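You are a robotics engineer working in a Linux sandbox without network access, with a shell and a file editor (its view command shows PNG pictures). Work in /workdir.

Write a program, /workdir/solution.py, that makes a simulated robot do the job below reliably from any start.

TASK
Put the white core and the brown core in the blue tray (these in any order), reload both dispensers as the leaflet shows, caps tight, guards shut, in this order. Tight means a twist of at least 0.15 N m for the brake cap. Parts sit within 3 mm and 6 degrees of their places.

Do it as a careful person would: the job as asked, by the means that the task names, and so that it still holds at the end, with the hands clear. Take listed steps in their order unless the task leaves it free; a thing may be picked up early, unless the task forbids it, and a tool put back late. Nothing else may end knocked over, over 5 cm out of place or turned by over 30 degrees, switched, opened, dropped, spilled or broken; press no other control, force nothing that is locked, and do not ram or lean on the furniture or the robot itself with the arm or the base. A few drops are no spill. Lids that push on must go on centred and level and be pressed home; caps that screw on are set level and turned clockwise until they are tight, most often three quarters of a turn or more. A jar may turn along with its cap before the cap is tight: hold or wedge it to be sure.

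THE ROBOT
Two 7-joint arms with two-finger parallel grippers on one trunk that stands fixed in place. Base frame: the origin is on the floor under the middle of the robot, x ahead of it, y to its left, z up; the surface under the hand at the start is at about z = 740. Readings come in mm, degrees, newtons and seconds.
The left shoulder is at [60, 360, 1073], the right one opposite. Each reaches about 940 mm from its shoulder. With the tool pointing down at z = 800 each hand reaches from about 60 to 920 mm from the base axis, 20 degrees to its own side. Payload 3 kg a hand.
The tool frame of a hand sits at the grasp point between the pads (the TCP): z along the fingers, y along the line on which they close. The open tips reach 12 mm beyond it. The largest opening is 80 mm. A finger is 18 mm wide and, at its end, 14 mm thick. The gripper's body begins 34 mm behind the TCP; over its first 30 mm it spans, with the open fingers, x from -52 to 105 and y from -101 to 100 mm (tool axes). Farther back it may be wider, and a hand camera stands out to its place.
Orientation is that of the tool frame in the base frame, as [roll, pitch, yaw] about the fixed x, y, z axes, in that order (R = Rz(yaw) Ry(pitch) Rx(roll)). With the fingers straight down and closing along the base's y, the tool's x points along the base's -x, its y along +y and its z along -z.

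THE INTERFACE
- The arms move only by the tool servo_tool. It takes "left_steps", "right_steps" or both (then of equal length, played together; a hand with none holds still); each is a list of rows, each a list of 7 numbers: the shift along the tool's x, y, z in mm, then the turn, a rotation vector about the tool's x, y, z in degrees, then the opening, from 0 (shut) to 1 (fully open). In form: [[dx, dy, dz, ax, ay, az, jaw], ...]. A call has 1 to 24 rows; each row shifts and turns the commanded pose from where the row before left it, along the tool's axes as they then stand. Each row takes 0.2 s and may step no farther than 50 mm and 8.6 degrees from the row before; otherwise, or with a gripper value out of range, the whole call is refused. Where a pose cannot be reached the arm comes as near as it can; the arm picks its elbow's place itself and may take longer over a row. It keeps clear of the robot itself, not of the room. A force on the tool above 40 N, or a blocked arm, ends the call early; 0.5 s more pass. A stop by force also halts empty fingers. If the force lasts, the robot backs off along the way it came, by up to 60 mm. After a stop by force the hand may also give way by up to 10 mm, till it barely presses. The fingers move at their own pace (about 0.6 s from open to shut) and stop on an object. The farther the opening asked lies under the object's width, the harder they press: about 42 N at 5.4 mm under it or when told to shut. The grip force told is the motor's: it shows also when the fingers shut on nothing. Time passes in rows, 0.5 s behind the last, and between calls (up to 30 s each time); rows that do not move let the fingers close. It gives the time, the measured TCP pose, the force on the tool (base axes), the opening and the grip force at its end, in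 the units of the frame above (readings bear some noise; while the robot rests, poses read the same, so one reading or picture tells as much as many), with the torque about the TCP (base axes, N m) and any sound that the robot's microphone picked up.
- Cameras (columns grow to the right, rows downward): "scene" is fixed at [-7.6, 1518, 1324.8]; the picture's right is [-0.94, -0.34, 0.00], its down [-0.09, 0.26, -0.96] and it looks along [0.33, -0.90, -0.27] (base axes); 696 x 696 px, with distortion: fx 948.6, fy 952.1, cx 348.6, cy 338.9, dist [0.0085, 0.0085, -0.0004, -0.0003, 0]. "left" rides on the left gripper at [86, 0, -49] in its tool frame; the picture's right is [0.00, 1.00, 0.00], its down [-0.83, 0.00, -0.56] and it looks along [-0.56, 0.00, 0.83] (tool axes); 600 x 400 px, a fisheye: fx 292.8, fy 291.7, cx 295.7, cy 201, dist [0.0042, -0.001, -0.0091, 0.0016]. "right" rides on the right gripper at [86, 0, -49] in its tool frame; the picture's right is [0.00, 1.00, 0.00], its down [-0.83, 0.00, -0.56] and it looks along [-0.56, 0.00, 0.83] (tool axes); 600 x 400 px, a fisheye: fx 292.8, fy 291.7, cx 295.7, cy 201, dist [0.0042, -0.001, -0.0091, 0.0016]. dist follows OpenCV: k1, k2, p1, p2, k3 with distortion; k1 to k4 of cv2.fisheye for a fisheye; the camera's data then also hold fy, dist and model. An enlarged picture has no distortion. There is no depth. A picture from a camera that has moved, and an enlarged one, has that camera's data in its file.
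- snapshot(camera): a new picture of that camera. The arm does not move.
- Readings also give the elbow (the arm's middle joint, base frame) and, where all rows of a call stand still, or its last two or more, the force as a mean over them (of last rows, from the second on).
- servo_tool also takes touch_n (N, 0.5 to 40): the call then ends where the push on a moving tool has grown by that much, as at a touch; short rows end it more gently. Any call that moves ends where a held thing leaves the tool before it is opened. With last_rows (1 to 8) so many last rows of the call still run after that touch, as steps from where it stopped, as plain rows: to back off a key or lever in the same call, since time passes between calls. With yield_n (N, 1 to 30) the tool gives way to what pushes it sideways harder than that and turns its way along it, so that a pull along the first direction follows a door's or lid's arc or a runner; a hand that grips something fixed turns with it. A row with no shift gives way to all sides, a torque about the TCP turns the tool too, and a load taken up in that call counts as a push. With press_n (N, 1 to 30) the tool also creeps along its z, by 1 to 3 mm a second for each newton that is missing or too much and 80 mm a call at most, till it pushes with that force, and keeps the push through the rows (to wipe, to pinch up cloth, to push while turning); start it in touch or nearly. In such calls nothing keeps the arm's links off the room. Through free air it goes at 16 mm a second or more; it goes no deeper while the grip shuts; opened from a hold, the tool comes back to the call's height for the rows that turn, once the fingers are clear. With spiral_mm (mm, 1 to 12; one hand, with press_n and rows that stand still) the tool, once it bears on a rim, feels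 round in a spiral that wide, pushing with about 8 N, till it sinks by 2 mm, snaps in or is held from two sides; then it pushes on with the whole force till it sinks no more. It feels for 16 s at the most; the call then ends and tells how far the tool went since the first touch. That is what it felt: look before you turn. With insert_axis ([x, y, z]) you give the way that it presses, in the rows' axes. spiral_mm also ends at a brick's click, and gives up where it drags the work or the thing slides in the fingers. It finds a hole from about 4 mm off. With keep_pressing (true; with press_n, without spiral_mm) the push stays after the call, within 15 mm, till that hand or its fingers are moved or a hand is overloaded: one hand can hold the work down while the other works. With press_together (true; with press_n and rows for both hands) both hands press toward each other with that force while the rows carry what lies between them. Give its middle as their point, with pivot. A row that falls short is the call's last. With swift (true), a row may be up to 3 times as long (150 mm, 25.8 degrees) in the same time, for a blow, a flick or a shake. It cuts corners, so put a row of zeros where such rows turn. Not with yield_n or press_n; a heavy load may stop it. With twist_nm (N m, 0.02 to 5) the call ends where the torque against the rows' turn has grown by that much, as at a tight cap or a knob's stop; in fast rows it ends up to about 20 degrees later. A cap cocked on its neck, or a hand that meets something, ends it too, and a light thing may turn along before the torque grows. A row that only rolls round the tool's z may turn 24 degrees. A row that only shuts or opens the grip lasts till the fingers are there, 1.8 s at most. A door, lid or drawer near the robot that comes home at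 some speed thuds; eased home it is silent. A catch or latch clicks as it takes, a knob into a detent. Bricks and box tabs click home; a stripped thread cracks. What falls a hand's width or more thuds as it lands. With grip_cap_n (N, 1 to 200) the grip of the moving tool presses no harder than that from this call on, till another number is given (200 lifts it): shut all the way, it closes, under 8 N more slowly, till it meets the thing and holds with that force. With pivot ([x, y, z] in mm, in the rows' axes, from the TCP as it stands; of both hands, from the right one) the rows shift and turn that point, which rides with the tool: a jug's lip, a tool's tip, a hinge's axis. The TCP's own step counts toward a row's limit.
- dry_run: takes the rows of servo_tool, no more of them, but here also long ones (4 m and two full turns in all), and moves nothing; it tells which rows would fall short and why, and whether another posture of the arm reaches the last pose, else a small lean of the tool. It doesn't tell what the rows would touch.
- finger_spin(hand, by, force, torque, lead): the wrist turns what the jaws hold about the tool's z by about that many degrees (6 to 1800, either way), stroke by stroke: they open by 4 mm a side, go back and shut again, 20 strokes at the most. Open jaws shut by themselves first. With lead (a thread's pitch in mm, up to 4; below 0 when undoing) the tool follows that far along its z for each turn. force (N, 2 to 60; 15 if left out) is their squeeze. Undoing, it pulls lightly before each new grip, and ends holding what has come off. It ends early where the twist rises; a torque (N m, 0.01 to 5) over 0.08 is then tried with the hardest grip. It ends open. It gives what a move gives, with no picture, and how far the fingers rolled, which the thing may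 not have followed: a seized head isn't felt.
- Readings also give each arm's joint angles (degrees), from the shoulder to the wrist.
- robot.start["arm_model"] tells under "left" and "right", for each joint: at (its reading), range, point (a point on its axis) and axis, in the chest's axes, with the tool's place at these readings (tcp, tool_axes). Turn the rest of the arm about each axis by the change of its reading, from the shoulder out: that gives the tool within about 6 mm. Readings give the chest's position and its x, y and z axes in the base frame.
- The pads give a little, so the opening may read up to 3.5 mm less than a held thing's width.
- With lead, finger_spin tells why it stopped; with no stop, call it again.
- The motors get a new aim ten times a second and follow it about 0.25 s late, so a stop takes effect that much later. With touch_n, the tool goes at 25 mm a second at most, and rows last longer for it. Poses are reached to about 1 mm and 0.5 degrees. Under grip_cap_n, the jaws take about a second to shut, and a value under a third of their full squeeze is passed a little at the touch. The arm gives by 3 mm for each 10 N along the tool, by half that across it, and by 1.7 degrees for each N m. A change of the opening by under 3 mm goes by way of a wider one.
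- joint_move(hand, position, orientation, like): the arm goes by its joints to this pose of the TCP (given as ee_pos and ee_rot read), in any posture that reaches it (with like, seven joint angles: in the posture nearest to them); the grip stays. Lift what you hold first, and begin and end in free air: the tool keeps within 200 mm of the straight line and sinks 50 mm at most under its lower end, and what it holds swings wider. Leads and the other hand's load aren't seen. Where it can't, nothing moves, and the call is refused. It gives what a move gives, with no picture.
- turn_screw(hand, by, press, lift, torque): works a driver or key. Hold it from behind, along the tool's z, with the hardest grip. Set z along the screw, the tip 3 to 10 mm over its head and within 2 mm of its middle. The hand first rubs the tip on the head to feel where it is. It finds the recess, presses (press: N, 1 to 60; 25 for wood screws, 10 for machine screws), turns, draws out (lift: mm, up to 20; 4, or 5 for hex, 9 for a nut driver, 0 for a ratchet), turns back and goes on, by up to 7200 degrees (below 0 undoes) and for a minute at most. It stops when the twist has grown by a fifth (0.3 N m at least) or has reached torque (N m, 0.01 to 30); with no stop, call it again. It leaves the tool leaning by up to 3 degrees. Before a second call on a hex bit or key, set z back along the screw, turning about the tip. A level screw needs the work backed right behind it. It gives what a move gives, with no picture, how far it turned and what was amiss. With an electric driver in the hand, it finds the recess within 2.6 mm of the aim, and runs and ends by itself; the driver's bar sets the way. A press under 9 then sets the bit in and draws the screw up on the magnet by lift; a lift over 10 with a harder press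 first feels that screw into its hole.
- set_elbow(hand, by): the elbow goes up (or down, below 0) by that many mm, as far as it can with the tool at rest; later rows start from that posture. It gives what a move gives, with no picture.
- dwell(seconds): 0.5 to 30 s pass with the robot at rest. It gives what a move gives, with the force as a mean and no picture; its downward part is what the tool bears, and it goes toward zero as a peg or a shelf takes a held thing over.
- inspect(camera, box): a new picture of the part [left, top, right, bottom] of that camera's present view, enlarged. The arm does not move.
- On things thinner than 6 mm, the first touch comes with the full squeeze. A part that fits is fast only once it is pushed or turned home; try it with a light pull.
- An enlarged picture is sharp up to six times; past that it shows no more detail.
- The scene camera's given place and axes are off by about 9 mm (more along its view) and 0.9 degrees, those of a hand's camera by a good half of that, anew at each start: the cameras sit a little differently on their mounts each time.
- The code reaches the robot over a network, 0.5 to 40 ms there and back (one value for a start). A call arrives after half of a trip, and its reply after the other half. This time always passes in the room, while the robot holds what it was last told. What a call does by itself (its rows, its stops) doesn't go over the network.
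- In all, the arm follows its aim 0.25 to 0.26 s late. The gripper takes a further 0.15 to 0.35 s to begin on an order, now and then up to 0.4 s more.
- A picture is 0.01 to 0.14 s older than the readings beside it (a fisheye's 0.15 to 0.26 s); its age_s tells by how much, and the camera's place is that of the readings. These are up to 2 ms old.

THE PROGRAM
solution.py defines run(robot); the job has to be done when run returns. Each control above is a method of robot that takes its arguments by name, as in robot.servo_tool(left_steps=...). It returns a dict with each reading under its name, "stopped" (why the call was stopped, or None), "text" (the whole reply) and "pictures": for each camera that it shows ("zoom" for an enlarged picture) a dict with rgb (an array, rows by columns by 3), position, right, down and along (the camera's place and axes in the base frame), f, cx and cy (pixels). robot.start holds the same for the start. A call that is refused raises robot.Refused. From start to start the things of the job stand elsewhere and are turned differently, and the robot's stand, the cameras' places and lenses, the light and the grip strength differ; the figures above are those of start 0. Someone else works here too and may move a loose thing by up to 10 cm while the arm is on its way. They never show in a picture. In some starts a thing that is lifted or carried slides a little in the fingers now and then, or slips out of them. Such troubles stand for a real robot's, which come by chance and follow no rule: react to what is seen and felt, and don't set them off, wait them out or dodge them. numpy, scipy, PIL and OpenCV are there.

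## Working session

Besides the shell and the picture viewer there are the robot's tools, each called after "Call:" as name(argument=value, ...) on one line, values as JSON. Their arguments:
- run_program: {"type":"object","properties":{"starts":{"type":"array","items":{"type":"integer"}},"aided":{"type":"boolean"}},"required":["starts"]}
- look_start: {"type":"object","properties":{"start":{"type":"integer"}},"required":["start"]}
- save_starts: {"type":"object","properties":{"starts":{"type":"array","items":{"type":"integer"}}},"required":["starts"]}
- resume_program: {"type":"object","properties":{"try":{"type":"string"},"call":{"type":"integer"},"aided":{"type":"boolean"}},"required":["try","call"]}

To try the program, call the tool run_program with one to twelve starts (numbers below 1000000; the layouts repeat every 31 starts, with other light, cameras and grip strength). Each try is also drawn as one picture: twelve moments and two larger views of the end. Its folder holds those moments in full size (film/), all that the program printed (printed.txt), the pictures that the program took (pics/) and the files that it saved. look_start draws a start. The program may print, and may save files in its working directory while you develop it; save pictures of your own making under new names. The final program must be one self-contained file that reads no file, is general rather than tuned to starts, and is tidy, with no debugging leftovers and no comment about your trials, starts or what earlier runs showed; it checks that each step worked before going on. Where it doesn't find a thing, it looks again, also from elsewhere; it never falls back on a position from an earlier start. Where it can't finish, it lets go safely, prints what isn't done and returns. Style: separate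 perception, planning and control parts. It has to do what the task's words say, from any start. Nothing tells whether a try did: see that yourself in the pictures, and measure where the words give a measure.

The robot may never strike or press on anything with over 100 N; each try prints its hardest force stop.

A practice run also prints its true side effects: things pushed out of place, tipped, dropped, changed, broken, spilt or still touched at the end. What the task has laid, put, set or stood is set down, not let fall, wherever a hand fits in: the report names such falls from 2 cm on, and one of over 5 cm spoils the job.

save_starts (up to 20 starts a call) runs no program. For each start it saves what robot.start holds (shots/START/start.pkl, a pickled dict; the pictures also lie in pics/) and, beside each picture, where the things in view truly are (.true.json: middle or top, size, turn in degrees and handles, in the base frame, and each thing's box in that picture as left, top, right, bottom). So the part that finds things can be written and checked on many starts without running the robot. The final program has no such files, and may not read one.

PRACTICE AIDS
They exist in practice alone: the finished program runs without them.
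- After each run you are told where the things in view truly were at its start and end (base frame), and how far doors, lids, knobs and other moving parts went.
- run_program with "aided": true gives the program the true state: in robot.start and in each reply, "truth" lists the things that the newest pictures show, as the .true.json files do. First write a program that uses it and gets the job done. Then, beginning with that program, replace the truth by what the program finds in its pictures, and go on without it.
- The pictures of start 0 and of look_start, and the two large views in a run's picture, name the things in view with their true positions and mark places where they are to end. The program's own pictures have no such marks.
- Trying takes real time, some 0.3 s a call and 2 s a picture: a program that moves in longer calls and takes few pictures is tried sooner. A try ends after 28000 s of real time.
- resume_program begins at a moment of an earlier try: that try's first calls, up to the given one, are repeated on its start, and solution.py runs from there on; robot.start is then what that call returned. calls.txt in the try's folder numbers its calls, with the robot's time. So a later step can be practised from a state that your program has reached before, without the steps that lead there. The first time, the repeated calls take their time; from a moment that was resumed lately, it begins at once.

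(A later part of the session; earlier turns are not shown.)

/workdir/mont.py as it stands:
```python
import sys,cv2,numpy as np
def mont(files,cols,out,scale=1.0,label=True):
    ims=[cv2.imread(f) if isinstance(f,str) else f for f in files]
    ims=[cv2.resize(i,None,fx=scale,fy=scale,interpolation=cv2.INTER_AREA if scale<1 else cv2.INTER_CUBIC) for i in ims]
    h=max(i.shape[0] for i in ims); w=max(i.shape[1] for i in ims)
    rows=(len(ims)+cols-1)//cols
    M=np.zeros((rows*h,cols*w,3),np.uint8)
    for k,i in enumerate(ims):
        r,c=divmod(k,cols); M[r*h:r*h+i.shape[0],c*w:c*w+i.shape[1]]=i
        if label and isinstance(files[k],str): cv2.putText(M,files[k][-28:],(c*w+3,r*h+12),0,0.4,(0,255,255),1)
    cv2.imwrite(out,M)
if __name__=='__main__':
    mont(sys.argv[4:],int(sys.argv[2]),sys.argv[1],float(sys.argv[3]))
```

View /workdir/v/a.png

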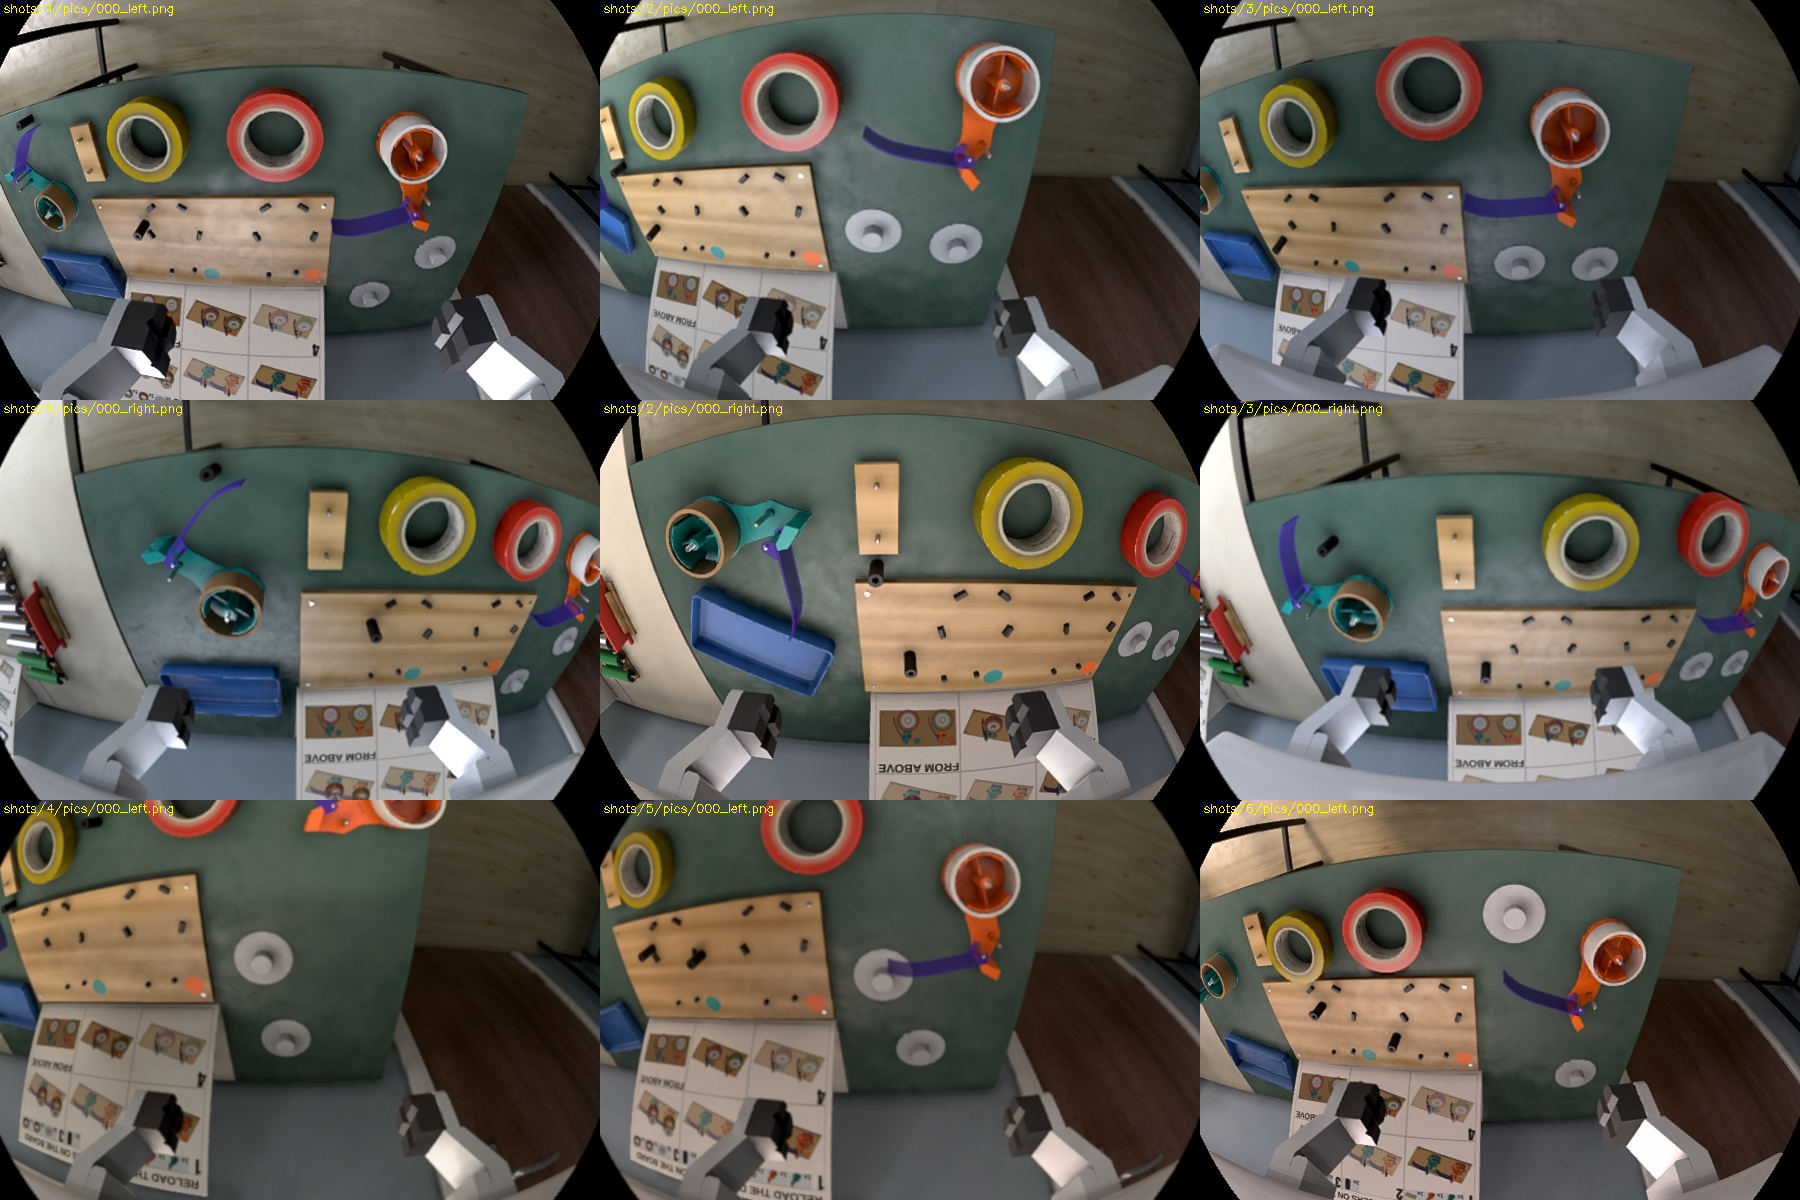

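Call:
run_program(starts=[0], aided=true)

```text
start 0: the program ran to its end; ended at 5 s after 11 calls; force stops 0; side effects: none; picture: runs/003_start0/film.png
truly, at the start (base frame, mm): white core middle [520.0, 263.0, 770.0], turned -128.0 degrees; scrap tray top [644.0, -443.0, 744.0], turned -86.0 degrees; brown core middle [441.0, -454.0, 770.0], turned -81.0 degrees; orange hand dispenser middle [496.0, 302.0, 770.0], turned 32.0 degrees; pressure roller middle [562.0, 32.0, 748.0], turned 88.0 degrees; yellow refill roll middle [504.0, -150.0, 757.0], turned 90.0 degrees; teal hand dispenser middle [434.0, -409.0, 770.0], turned 9.0 degrees; pressure roller middle [459.0, -239.0, 772.0], turned -68.0 degrees; red refill roll middle [485.0, 11.0, 757.0], turned -81.0 degrees; brake cap middle [823.0, 240.0, 751.0], turned 174.0 degrees; brake cap middle [684.0, 218.0, 751.0], turned 122.0 degrees; teal hand dispenser guard middle [506.0, -345.0, 770.0], turned to 70.0 degrees (shut 14.0, open 70.0); blue tray middle [644.0, -443.0, 755.0], turned -86.0 degrees; orange hand dispenser guard middle [539.0, 389.0, 770.0], turned to 70.0 degrees (shut 14.0, open 70.0); leaflet middle [890.0, -83.0, 873.0], turned -90.0 degrees
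truly, at the end (base frame, mm): white core middle [520.0, 263.0, 770.0], turned -128.0 degrees; scrap tray top [644.0, -443.0, 744.0], turned -86.0 degrees; brown core middle [441.0, -454.0, 770.0], turned -81.0 degrees; orange hand dispenser middle [496.0, 302.0, 770.0], turned 32.0 degrees; pressure roller middle [562.0, 32.0, 748.0], turned 88.0 degrees; yellow refill roll middle [504.0, -150.0, 757.0], turned 90.0 degrees; teal hand dispenser middle [434.0, -409.0, 770.0], turned 9.0 degrees; pressure roller middle [459.0, -239.0, 772.0], turned -68.0 degrees; red refill roll middle [485.0, 11.0, 757.0], turned -81.0 degrees; brake cap middle [823.0, 240.0, 751.0], turned 174.0 degrees; brake cap middle [684.0, 218.0, 751.0], turned 122.0 degrees; leaflet middle [890.0, -83.0, 873.0], turned -90.0 degrees; orange hand dispenser guard middle [539.0, 389.0, 770.0], turned to 70.0 degrees (shut 14.0, open 70.0); teal hand dispenser guard middle [506.0, -345.0, 770.0], turned to 70.0 degrees (shut 14.0, open 70.0); blue tray middle [644.0, -443.0, 755.0], turned -86.0 degrees
truly, parts that move: teal hand dispenser guard turns from 14 (shut) to 70 (open) degrees: 70 at the start, 70 to 70 on the way, 70 at the end; orange hand dispenser guard turns from 14 (shut) to 70 (open) degrees: 70 at the start, 70 to 70 on the way, 70 at the end
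-04,  1.0e+00, -1.3e-03]), 'down': array([5.849e-01, 5.000e-04, 8.111e-01]), 'along': array([ 0.8111, -0.0013, -0.5849]), 'f': 589.6, 'cx': 589.6, 'cy': 673.8, 'age_s': 0.245, 'rgb': (600, 600, 3)}
{'position': array([620. , -83.4, 964.3]), 'right': array([ 8.e-04,  1.e+00, -1.e-03]), 'down': array([5.842e-01, 3.000e-04, 8.117e-01]), 'along': array([ 0.8117, -0.0013, -0.5842]), 'f': 568.3, 'cx': -8.6, 'cy': 667.8, 'age_s': 0.229, 'rgb': (600, 600, 3)}
{'position': array([620.2, -83.3, 964.4]), 'right': array([ 0.001,  1.   , -0.001]), 'down': array([5.838e-01, 2.000e-04, 8.119e-01]), 'along': array([ 0.8119, -0.0015, -0.5838]), 'f': 730.2, 'cx': 589.1, 'cy': 304.6, 'age_s': 0.235, 'rgb': (600, 600, 3)}
{'position': array([620.3, -83.3, 964.7]), 'right': array([ 1.1e-03,  1.0e+00, -9.0e-04]), 'down': array([5.836e-01, 1.000e-04, 8.121e-01]), 'along': array([ 0.8121, -0.0014, -0.5836]), 'f': 712.1, 'cx': -10.7, 'cy': 304.4, 'age_s': 0.242, 'rgb': (600, 600, 3)}
time: 3.6
left_ee_pos: [504.6, 186.6, 1060.2]
left_ee_rot: [180.0, 0.0, -180.0]
left_contact_force: [-1.3, 0.3, 0.3]
left_wrist_torque: [0.01, -0.02, 0.03]
left_width: 80.2
left_grasp_force: 0.1
left_joint angles: [15.4, -11.3, 5.7, 133.0, 1.3, 58.3, 20.3]
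left_elbow: [77.0, 346.0, 1400.6]
right_ee_pos: [651.0, -82.3, 950.5]
right_ee_rot: [179.9, 0.4, 179.8]
right_contact_force: [-0.4, -0.2, -0.2]
right_wrist_torque: [0.03, -0.01, -0.03]
right_width: 79.9
right_grasp_force: 0.0
right_joint angles: [17.4, 25.3, 8.8, 102.3, -4.9, 52.4, 28.5]
right_elbow: [256.8, -287.3, 1320.8]
right joints allow a turn about the tool's z of: [100.0, -260.0]
chest position: [0.1, 0.1, 1073.1]
chest axes: [[1.0, 0.0, 0.0], [0.0, 1.0, 0.0001], [0.0, -0.0001, 1.0]] []
time: 5.3
left_ee_pos: [504.8, 186.6, 1060.1]
left_ee_rot: [180.0, 0.0, -180.0]
left_contact_force: [0.2, -0.8, 0.0]
left_wrist_torque: [0.04, -0.02, -0.01]
left_width: 80.2
left_grasp_force: 0.0
left_joint angles: [15.4, -11.3, 5.7, 133.0, 1.3, 58.3, 20.3]
left_elbow: [77.0, 346.0, 1400.6]
right_ee_pos: [650.4, -82.3, 1000.8]
right_ee_rot: [-179.8, -34.1, -179.9]
right_contact_force: [-0.9, -0.1, 0.2]
right_wrist_torque: [0.03, -0.01, -0.02]
right_width: 79.9
right_grasp_force: 0.0
right_joint angles: [14.9, 49.1, 11.5, 53.8, 5.1, 109.0, 25.1]
right_elbow: [337.9, -268.7, 1218.8]
right joints allow a turn about the tool's z of: [100.0, -250.0]
chest position: [0.2, 0.1, 1073.1]
chest axes: [[1.0, 0.0, -0.0001], [0.0, 1.0, 0.0001], [0.0001, -0.0001, 1.0]] []
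```

```bash
cd /workdir; ls runs/003_start0 runs/003_start0/pics; cat runs/003_start0/calls.txt; python3 mont.py v/a.png 3 1 runs/003_start0/pics/*.png
```

```text
runs/003_start0:
calls.txt
film
film.png
pics
printed.txt
solution.py

runs/003_start0/pics:
000_left.json
000_left.png
000_right.json
000_right.png
000_scene.json
000_scene.png
002_right.json
002_right.png
003_zoom.json
003_zoom.png
004_zoom.json
004_zoom.png
005_zoom.json
005_zoom.png
006_zoom.json
006_zoom.png
007_zoom.json
007_zoom.png
009_right.json
009_right.png
012_right.json
012_right.png
1 2.1 s servo_tool
2 2.1 s snapshot
3 2.1 s inspect
4 2.2 s inspect
5 2.2 s inspect
6 2.3 s inspect
7 2.3 s inspect
8 3.6 s servo_tool
9 3.6 s snapshot
10 5.3 s servo_tool
11 5.3 s snapshot
```

View /workdir/v/a.png

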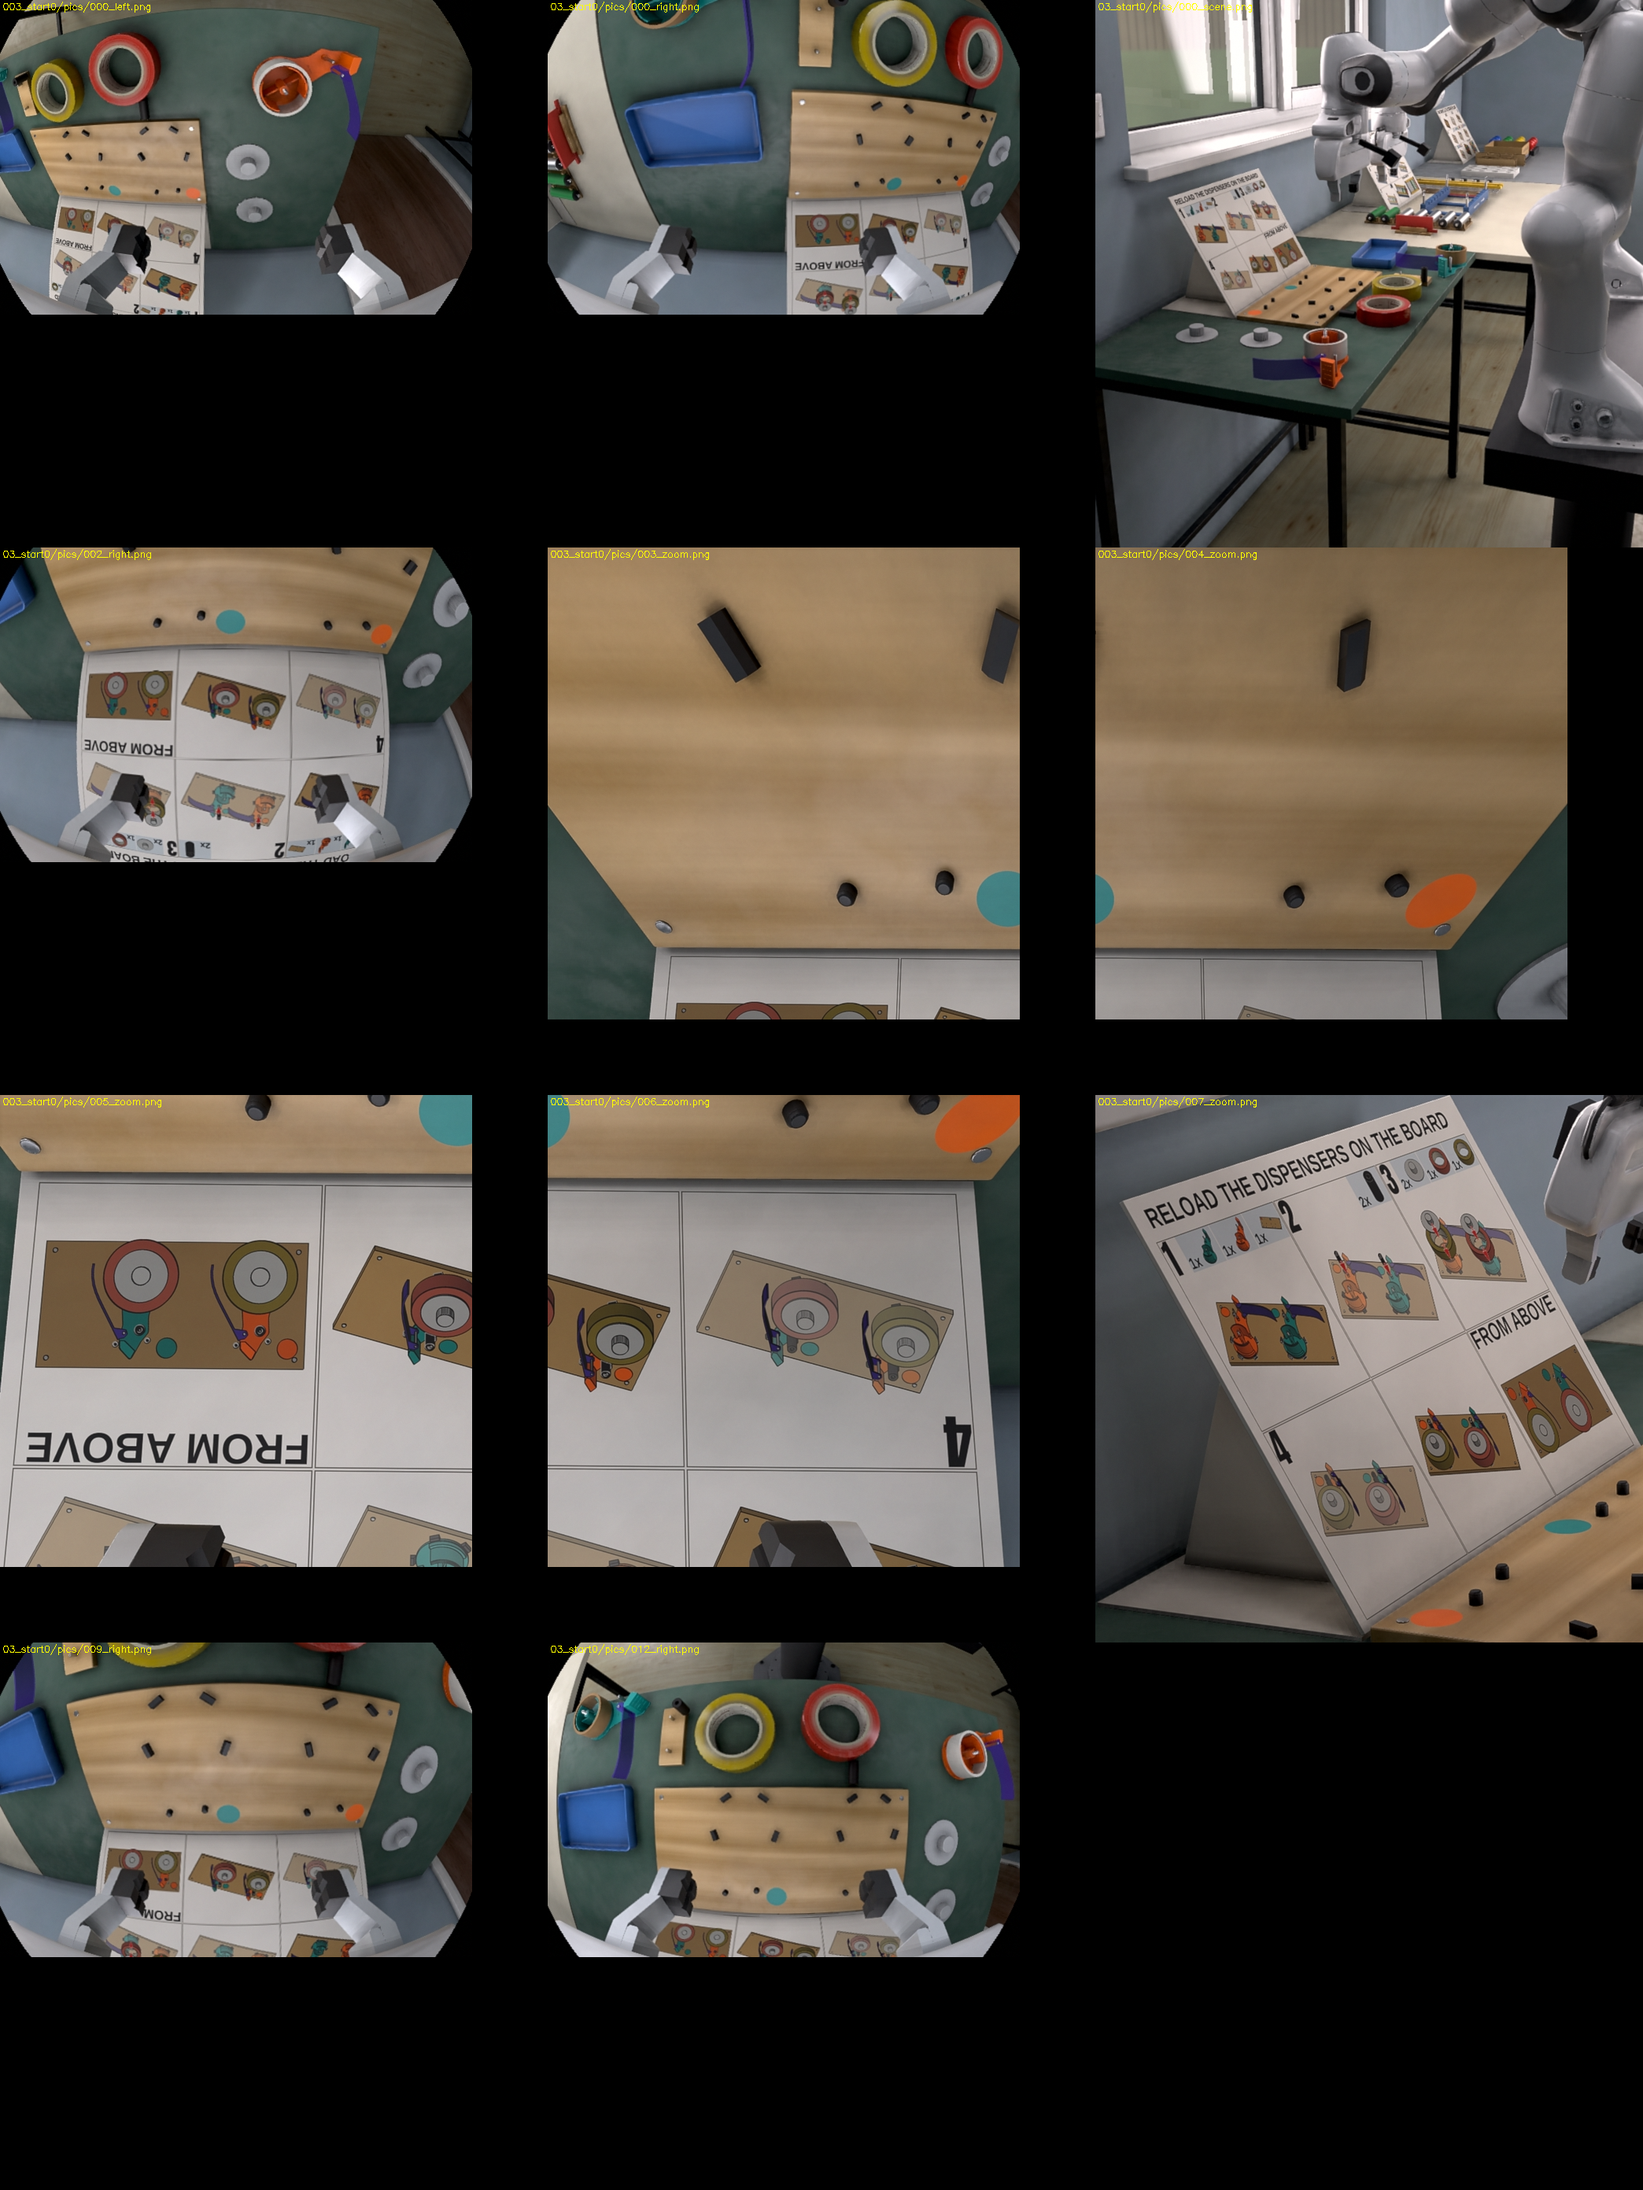

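```bash
cd /workdir; cat > base.py <<'E'
import numpy as np, pickle, os
from scipy.spatial.transform import Rotation as Ro
def pose(r,h):
    return np.array(r[h+'_ee_pos']), Ro.from_euler('xyz',r[h+'_ee_rot'],degrees=True).as_matrix()
def Rdown(yaw,tilt=0):
    return Ro.from_euler('z',yaw,degrees=True).as_matrix()@np.diag([-1.,1,-1])@Ro.from_euler('y',tilt,degrees=True).as_matrix()
S={}
def brief(r,h):
    return f"t={r['time']} {h} p={r[h+'_ee_pos']} r={r[h+'_ee_rot']} F={r[h+'_contact_force']} T={r[h+'_wrist_torque']} w={r[h+'_width']} g={r[h+'_grasp_force']} stop={r['stopped']}"
def move(robot,h,p,R,jaw=1.0,step=40,**kw):
    p0,R0=pose(S['r'],h)
    d=np.array(p)-p0; rv=Ro.from_matrix(R0.T@R).as_rotvec(degrees=True)
    n=int(max(1,np.ceil(np.linalg.norm(d)/step),np.ceil(np.linalg.norm(rv)/8)))
    rows=[];Rc=R0
    for i in range(n):
        rows.append([float(x) for x in list(Rc.T@d/n)+list(rv/n)+[jaw]]); Rc=Rc@Ro.from_rotvec(rv/n,degrees=True).as_matrix()
    for i in range(0,n,24):
        S['r']=robot.servo_tool(**{h+'_steps':rows[i:i+24]},**kw)
        if S['r']['stopped']: break
    print(brief(S['r'],h))
    return S['r']
CP=np.array([86,0,-49.]); CA=np.array([-0.5625,0,0.8268])
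def camlook(robot,h,target,dist,yaw,tilt,half,jaw=1.0):
    R=Rdown(yaw,tilt)
    # look through the upper-middle of the picture
    a=R@np.array([-np.sin(np.radians(20)),0,np.cos(np.radians(20))])
    c=np.array(target)-a*dist
    move(robot,h,c-R@CP,R,jaw)
    S['r']=robot.dwell(seconds=1.0)
    u,v=295.7,201-292*np.radians(14.2)
    hp=292*np.arctan(half/dist)
    return robot.inspect(camera=h,box=[int(u-hp),int(max(0,v-hp)),int(u+hp),int(v+hp)])
E
cat > ex.py <<'E'
def run(robot):
    S['r']=robot.start
    print(os.getcwd(), os.listdir('.'))
    move(robot,'right',[700,-83,1020],Rdown(0,-35))
    S['r']=robot.dwell(seconds=1.0)
    robot.snapshot(camera='right')
    for b in ([140,60,260,180],[240,60,360,180],[340,60,460,180],[140,150,260,270],[240,150,360,270],[340,150,460,270]):
        robot.inspect(camera='right',box=b)
    move(robot,'right',[600,-300,1000],Rdown(0,0))
    for yaw,tilt in ((0,20),(0,-20),(60,-15),(-60,-15),(0,45)):
        camlook(robot,'left',[505,320,770],290,yaw,tilt,110)
    camlook(robot,'left',[496,345,770],230,0,20,50)
    camlook(robot,'left',[520,263,770],230,0,20,50)
    camlook(robot,'left',[684,218,750],230,0,20,50)
    camlook(robot,'left',[684,218,750],230,0,-30,50)
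    move(robot,'left',[550,200,1000],Rdown(0,0))
    camlook(robot,'left',[562,32,750],230,0,20,40)
    camlook(robot,'left',[485,11,750],250,0,0,80)
    move(robot,'left',[550,300,1000],Rdown(0,0))
    camlook(robot,'right',[490,-239,760],230,0,20,60)
    camlook(robot,'right',[490,-239,760],230,40,-20,60)
    camlook(robot,'right',[450,-400,760],290,0,20,110)
E
cat base.py ex.py > solution.py
```

```text
(no output)
```

Call:
run_program(starts=[0], aided=true)

```text
start 0: the program ran to its end; ended at 62 s after 54 calls; force stops 0; side effects: none; picture: runs/004_start0/film.png
truly, at the start (base frame, mm): white core middle [520.0, 263.0, 770.0], turned -128.0 degrees; scrap tray top [644.0, -443.0, 744.0], turned -86.0 degrees; brown core middle [441.0, -454.0, 770.0], turned -81.0 degrees; orange hand dispenser middle [496.0, 302.0, 770.0], turned 32.0 degrees; pressure roller middle [562.0, 32.0, 748.0], turned 88.0 degrees; yellow refill roll middle [504.0, -150.0, 757.0], turned 90.0 degrees; teal hand dispenser middle [434.0, -409.0, 770.0], turned 9.0 degrees; pressure roller middle [459.0, -239.0, 772.0], turned -68.0 degrees; red refill roll middle [485.0, 11.0, 757.0], turned -81.0 degrees; brake cap middle [823.0, 240.0, 751.0], turned 174.0 degrees; brake cap middle [684.0, 218.0, 751.0], turned 122.0 degrees; teal hand dispenser guard middle [506.0, -345.0, 770.0], turned to 70.0 degrees (shut 14.0, open 70.0); blue tray middle [644.0, -443.0, 755.0], turned -86.0 degrees; orange hand dispenser guard middle [539.0, 389.0, 770.0], turned to 70.0 degrees (shut 14.0, open 70.0); leaflet middle [890.0, -83.0, 873.0], turned -90.0 degrees
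truly, at the end (base frame, mm): white core middle [520.0, 263.0, 770.0], turned -128.0 degrees; scrap tray top [644.0, -443.0, 744.0], turned -86.0 degrees; brown core middle [441.0, -454.0, 770.0], turned -81.0 degrees; orange hand dispenser middle [496.0, 302.0, 770.0], turned 32.0 degrees; pressure roller middle [562.0, 32.0, 748.0], turned 88.0 degrees; yellow refill roll middle [504.0, -150.0, 757.0], turned 90.0 degrees; teal hand dispenser middle [434.0, -409.0, 770.0], turned 9.0 degrees; pressure roller middle [459.0, -239.0, 772.0], turned -68.0 degrees; red refill roll middle [485.0, 11.0, 757.0], turned -81.0 degrees; brake cap middle [823.0, 240.0, 751.0], turned 174.0 degrees; brake cap middle [684.0, 218.0, 751.0], turned 122.0 degrees; teal hand dispenser guard middle [506.0, -345.0, 770.0], turned to 70.0 degrees (shut 14.0, open 70.0); orange hand dispenser guard middle [539.0, 389.0, 770.0], turned to 70.0 degrees (shut 14.0, open 70.0); blue tray middle [644.0, -443.0, 755.0], turned -86.0 degrees; end stop middle [635.0, -760.0, 773.0], turned -90.0 degrees
truly, parts that move: teal hand dispenser guard turns from 14 (shut) to 70 (open) degrees: 70 at the start, 70 to 70 on the way, 70 at the end; orange hand dispenser guard turns from 14 (shut) to 70 (open) degrees: 70 at the start, 70 to 70 on the way, 70 at the end; light switch rocker turns from -7 (shut) to 7 (open) degrees: 7 at the start, 7 to 7 on the way, 7 at the end
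/workdir/runs/004_start0 ['.link', 'solution.py', 'printed.txt', 'pics']
t=2.0 right p=[698.0, -83.8, 1019.8] r=[-179.9, 35.0, -179.9] F=[0.0, -0.8, -0.7] T=[0.06, -0.01, 0.08] w=79.9 g=0.1 stop=None
t=6.3 right p=[600.4, -297.6, 1001.8] r=[179.9, -0.1, -179.9] F=[-0.4, -0.3, -0.3] T=[-0.02, 0.01, -0.04] w=79.9 g=0.1 stop=None
t=8.0 left p=[569.8, 321.8, 986.6] r=[-179.9, -20.2, 179.9] F=[0.3, 0.3, -0.2] T=[-0.01, 0.02, 0.0] w=80.2 g=0.1 stop=None
t=11.3 left p=[417.1, 318.9, 972.7] r=[180.0, 20.4, -179.7] F=[0.0, 0.0, -0.2] T=[-0.01, 0.0, 0.0] w=80.2 g=0.0 stop=None
t=15.3 left p=[468.3, 258.9, 983.4] r=[179.9, 15.0, -120.0] F=[0.1, 0.0, 0.4] T=[-0.01, 0.01, 0.02] w=80.2 g=0.1 stop=None
t=20.4 left p=[470.9, 380.8, 981.7] r=[179.8, 15.1, 119.9] F=[-0.1, -0.1, 0.5] T=[0.03, 0.01, 0.0] w=80.2 g=0.1 stop=None
t=25.5 left p=[652.1, 320.3, 936.6] r=[179.9, -45.2, 179.8] F=[0.9, -0.1, -0.1] T=[0.0, -0.01, 0.0] w=80.2 g=0.0 stop=None
t=29.2 left p=[559.1, 343.9, 925.7] r=[-180.0, -19.9, 179.9] F=[0.6, 0.4, -0.5] T=[0.0, -0.01, 0.0] w=80.2 g=0.1 stop=None
t=32.0 left p=[585.8, 262.5, 924.0] r=[179.9, -19.9, 180.0] F=[-0.7, 0.5, 0.6] T=[-0.02, 0.0, 0.03] w=80.2 g=0.0 stop=None
t=35.1 left p=[747.3, 219.2, 903.9] r=[179.9, -20.2, -179.8] F=[0.4, -0.2, 0.1] T=[-0.01, -0.02, -0.03] w=80.2 g=0.0 stop=None
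t=38.8 left p=[608.3, 216.9, 899.2] r=[-179.9, 30.0, -179.9] F=[0.4, 0.5, 0.2] T=[-0.01, -0.05, 0.02] w=80.2 g=0.0 stop=None
t=42.5 left p=[550.0, 200.9, 999.3] r=[180.0, 0.1, 180.0] F=[-0.3, 0.6, -0.2] T=[0.02, -0.02, 0.01] w=80.2 g=0.1 stop=None
t=44.2 left p=[624.5, 33.7, 902.9] r=[179.9, -20.1, 179.7] F=[-0.8, -0.3, 0.4] T=[-0.03, 0.0, -0.03] w=80.2 g=0.0 stop=None
t=47.3 left p=[487.1, 8.4, 937.7] r=[-179.9, -0.2, -179.9] F=[0.6, -0.6, -0.3] T=[0.02, -0.01, -0.02] w=80.2 g=0.1 stop=None
t=51.0 left p=[549.9, 303.4, 999.5] r=[179.9, -0.1, 179.9] F=[-0.1, 0.4, 0.0] T=[0.05, -0.03, -0.04] w=80.2 g=0.1 stop=None
t=52.9 right p=[555.4, -240.0, 913.1] r=[-179.7, -19.8, 179.7] F=[0.3, -0.4, 0.2] T=[0.01, -0.01, 0.0] w=79.9 g=0.1 stop=None
t=56.6 right p=[450.8, -271.6, 919.2] r=[179.8, 20.0, -140.1] F=[0.6, 0.4, 0.4] T=[-0.01, 0.01, 0.01] w=79.9 g=0.1 stop=None
t=60.9 right p=[513.7, -400.1, 975.0] r=[-179.7, -19.7, 179.8] F=[0.1, 0.4, -0.7] T=[0.01, -0.02, 0.01] w=79.9 g=0.1 stop=None
```

```bash
cd /workdir; ls runs/004_start0/pics/*zoom.png; Z=(runs/004_start0/pics/*zoom.png); python3 mont.py v/a.png 3 1 ${Z[@]:0:6}; python3 mont.py v/b.png 3 1 ${Z[@]:6:6}; python3 mont.py v/c.png 3 1 ${Z[@]:12:9}
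```

```text
runs/004_start0/pics/004_zoom.png
runs/004_start0/pics/005_zoom.png
runs/004_start0/pics/006_zoom.png
runs/004_start0/pics/007_zoom.png
runs/004_start0/pics/008_zoom.png
runs/004_start0/pics/009_zoom.png
runs/004_start0/pics/014_zoom.png
runs/004_start0/pics/018_zoom.png
runs/004_start0/pics/022_zoom.png
runs/004_start0/pics/026_zoom.png
runs/004_start0/pics/030_zoom.png
runs/004_start0/pics/033_zoom.png
runs/004_start0/pics/037_zoom.png
runs/004_start0/pics/040_zoom.png
runs/004_start0/pics/044_zoom.png
runs/004_start0/pics/049_zoom.png
runs/004_start0/pics/052_zoom.png
runs/004_start0/pics/057_zoom.png
runs/004_start0/pics/061_zoom.png
runs/004_start0/pics/065_zoom.png
```

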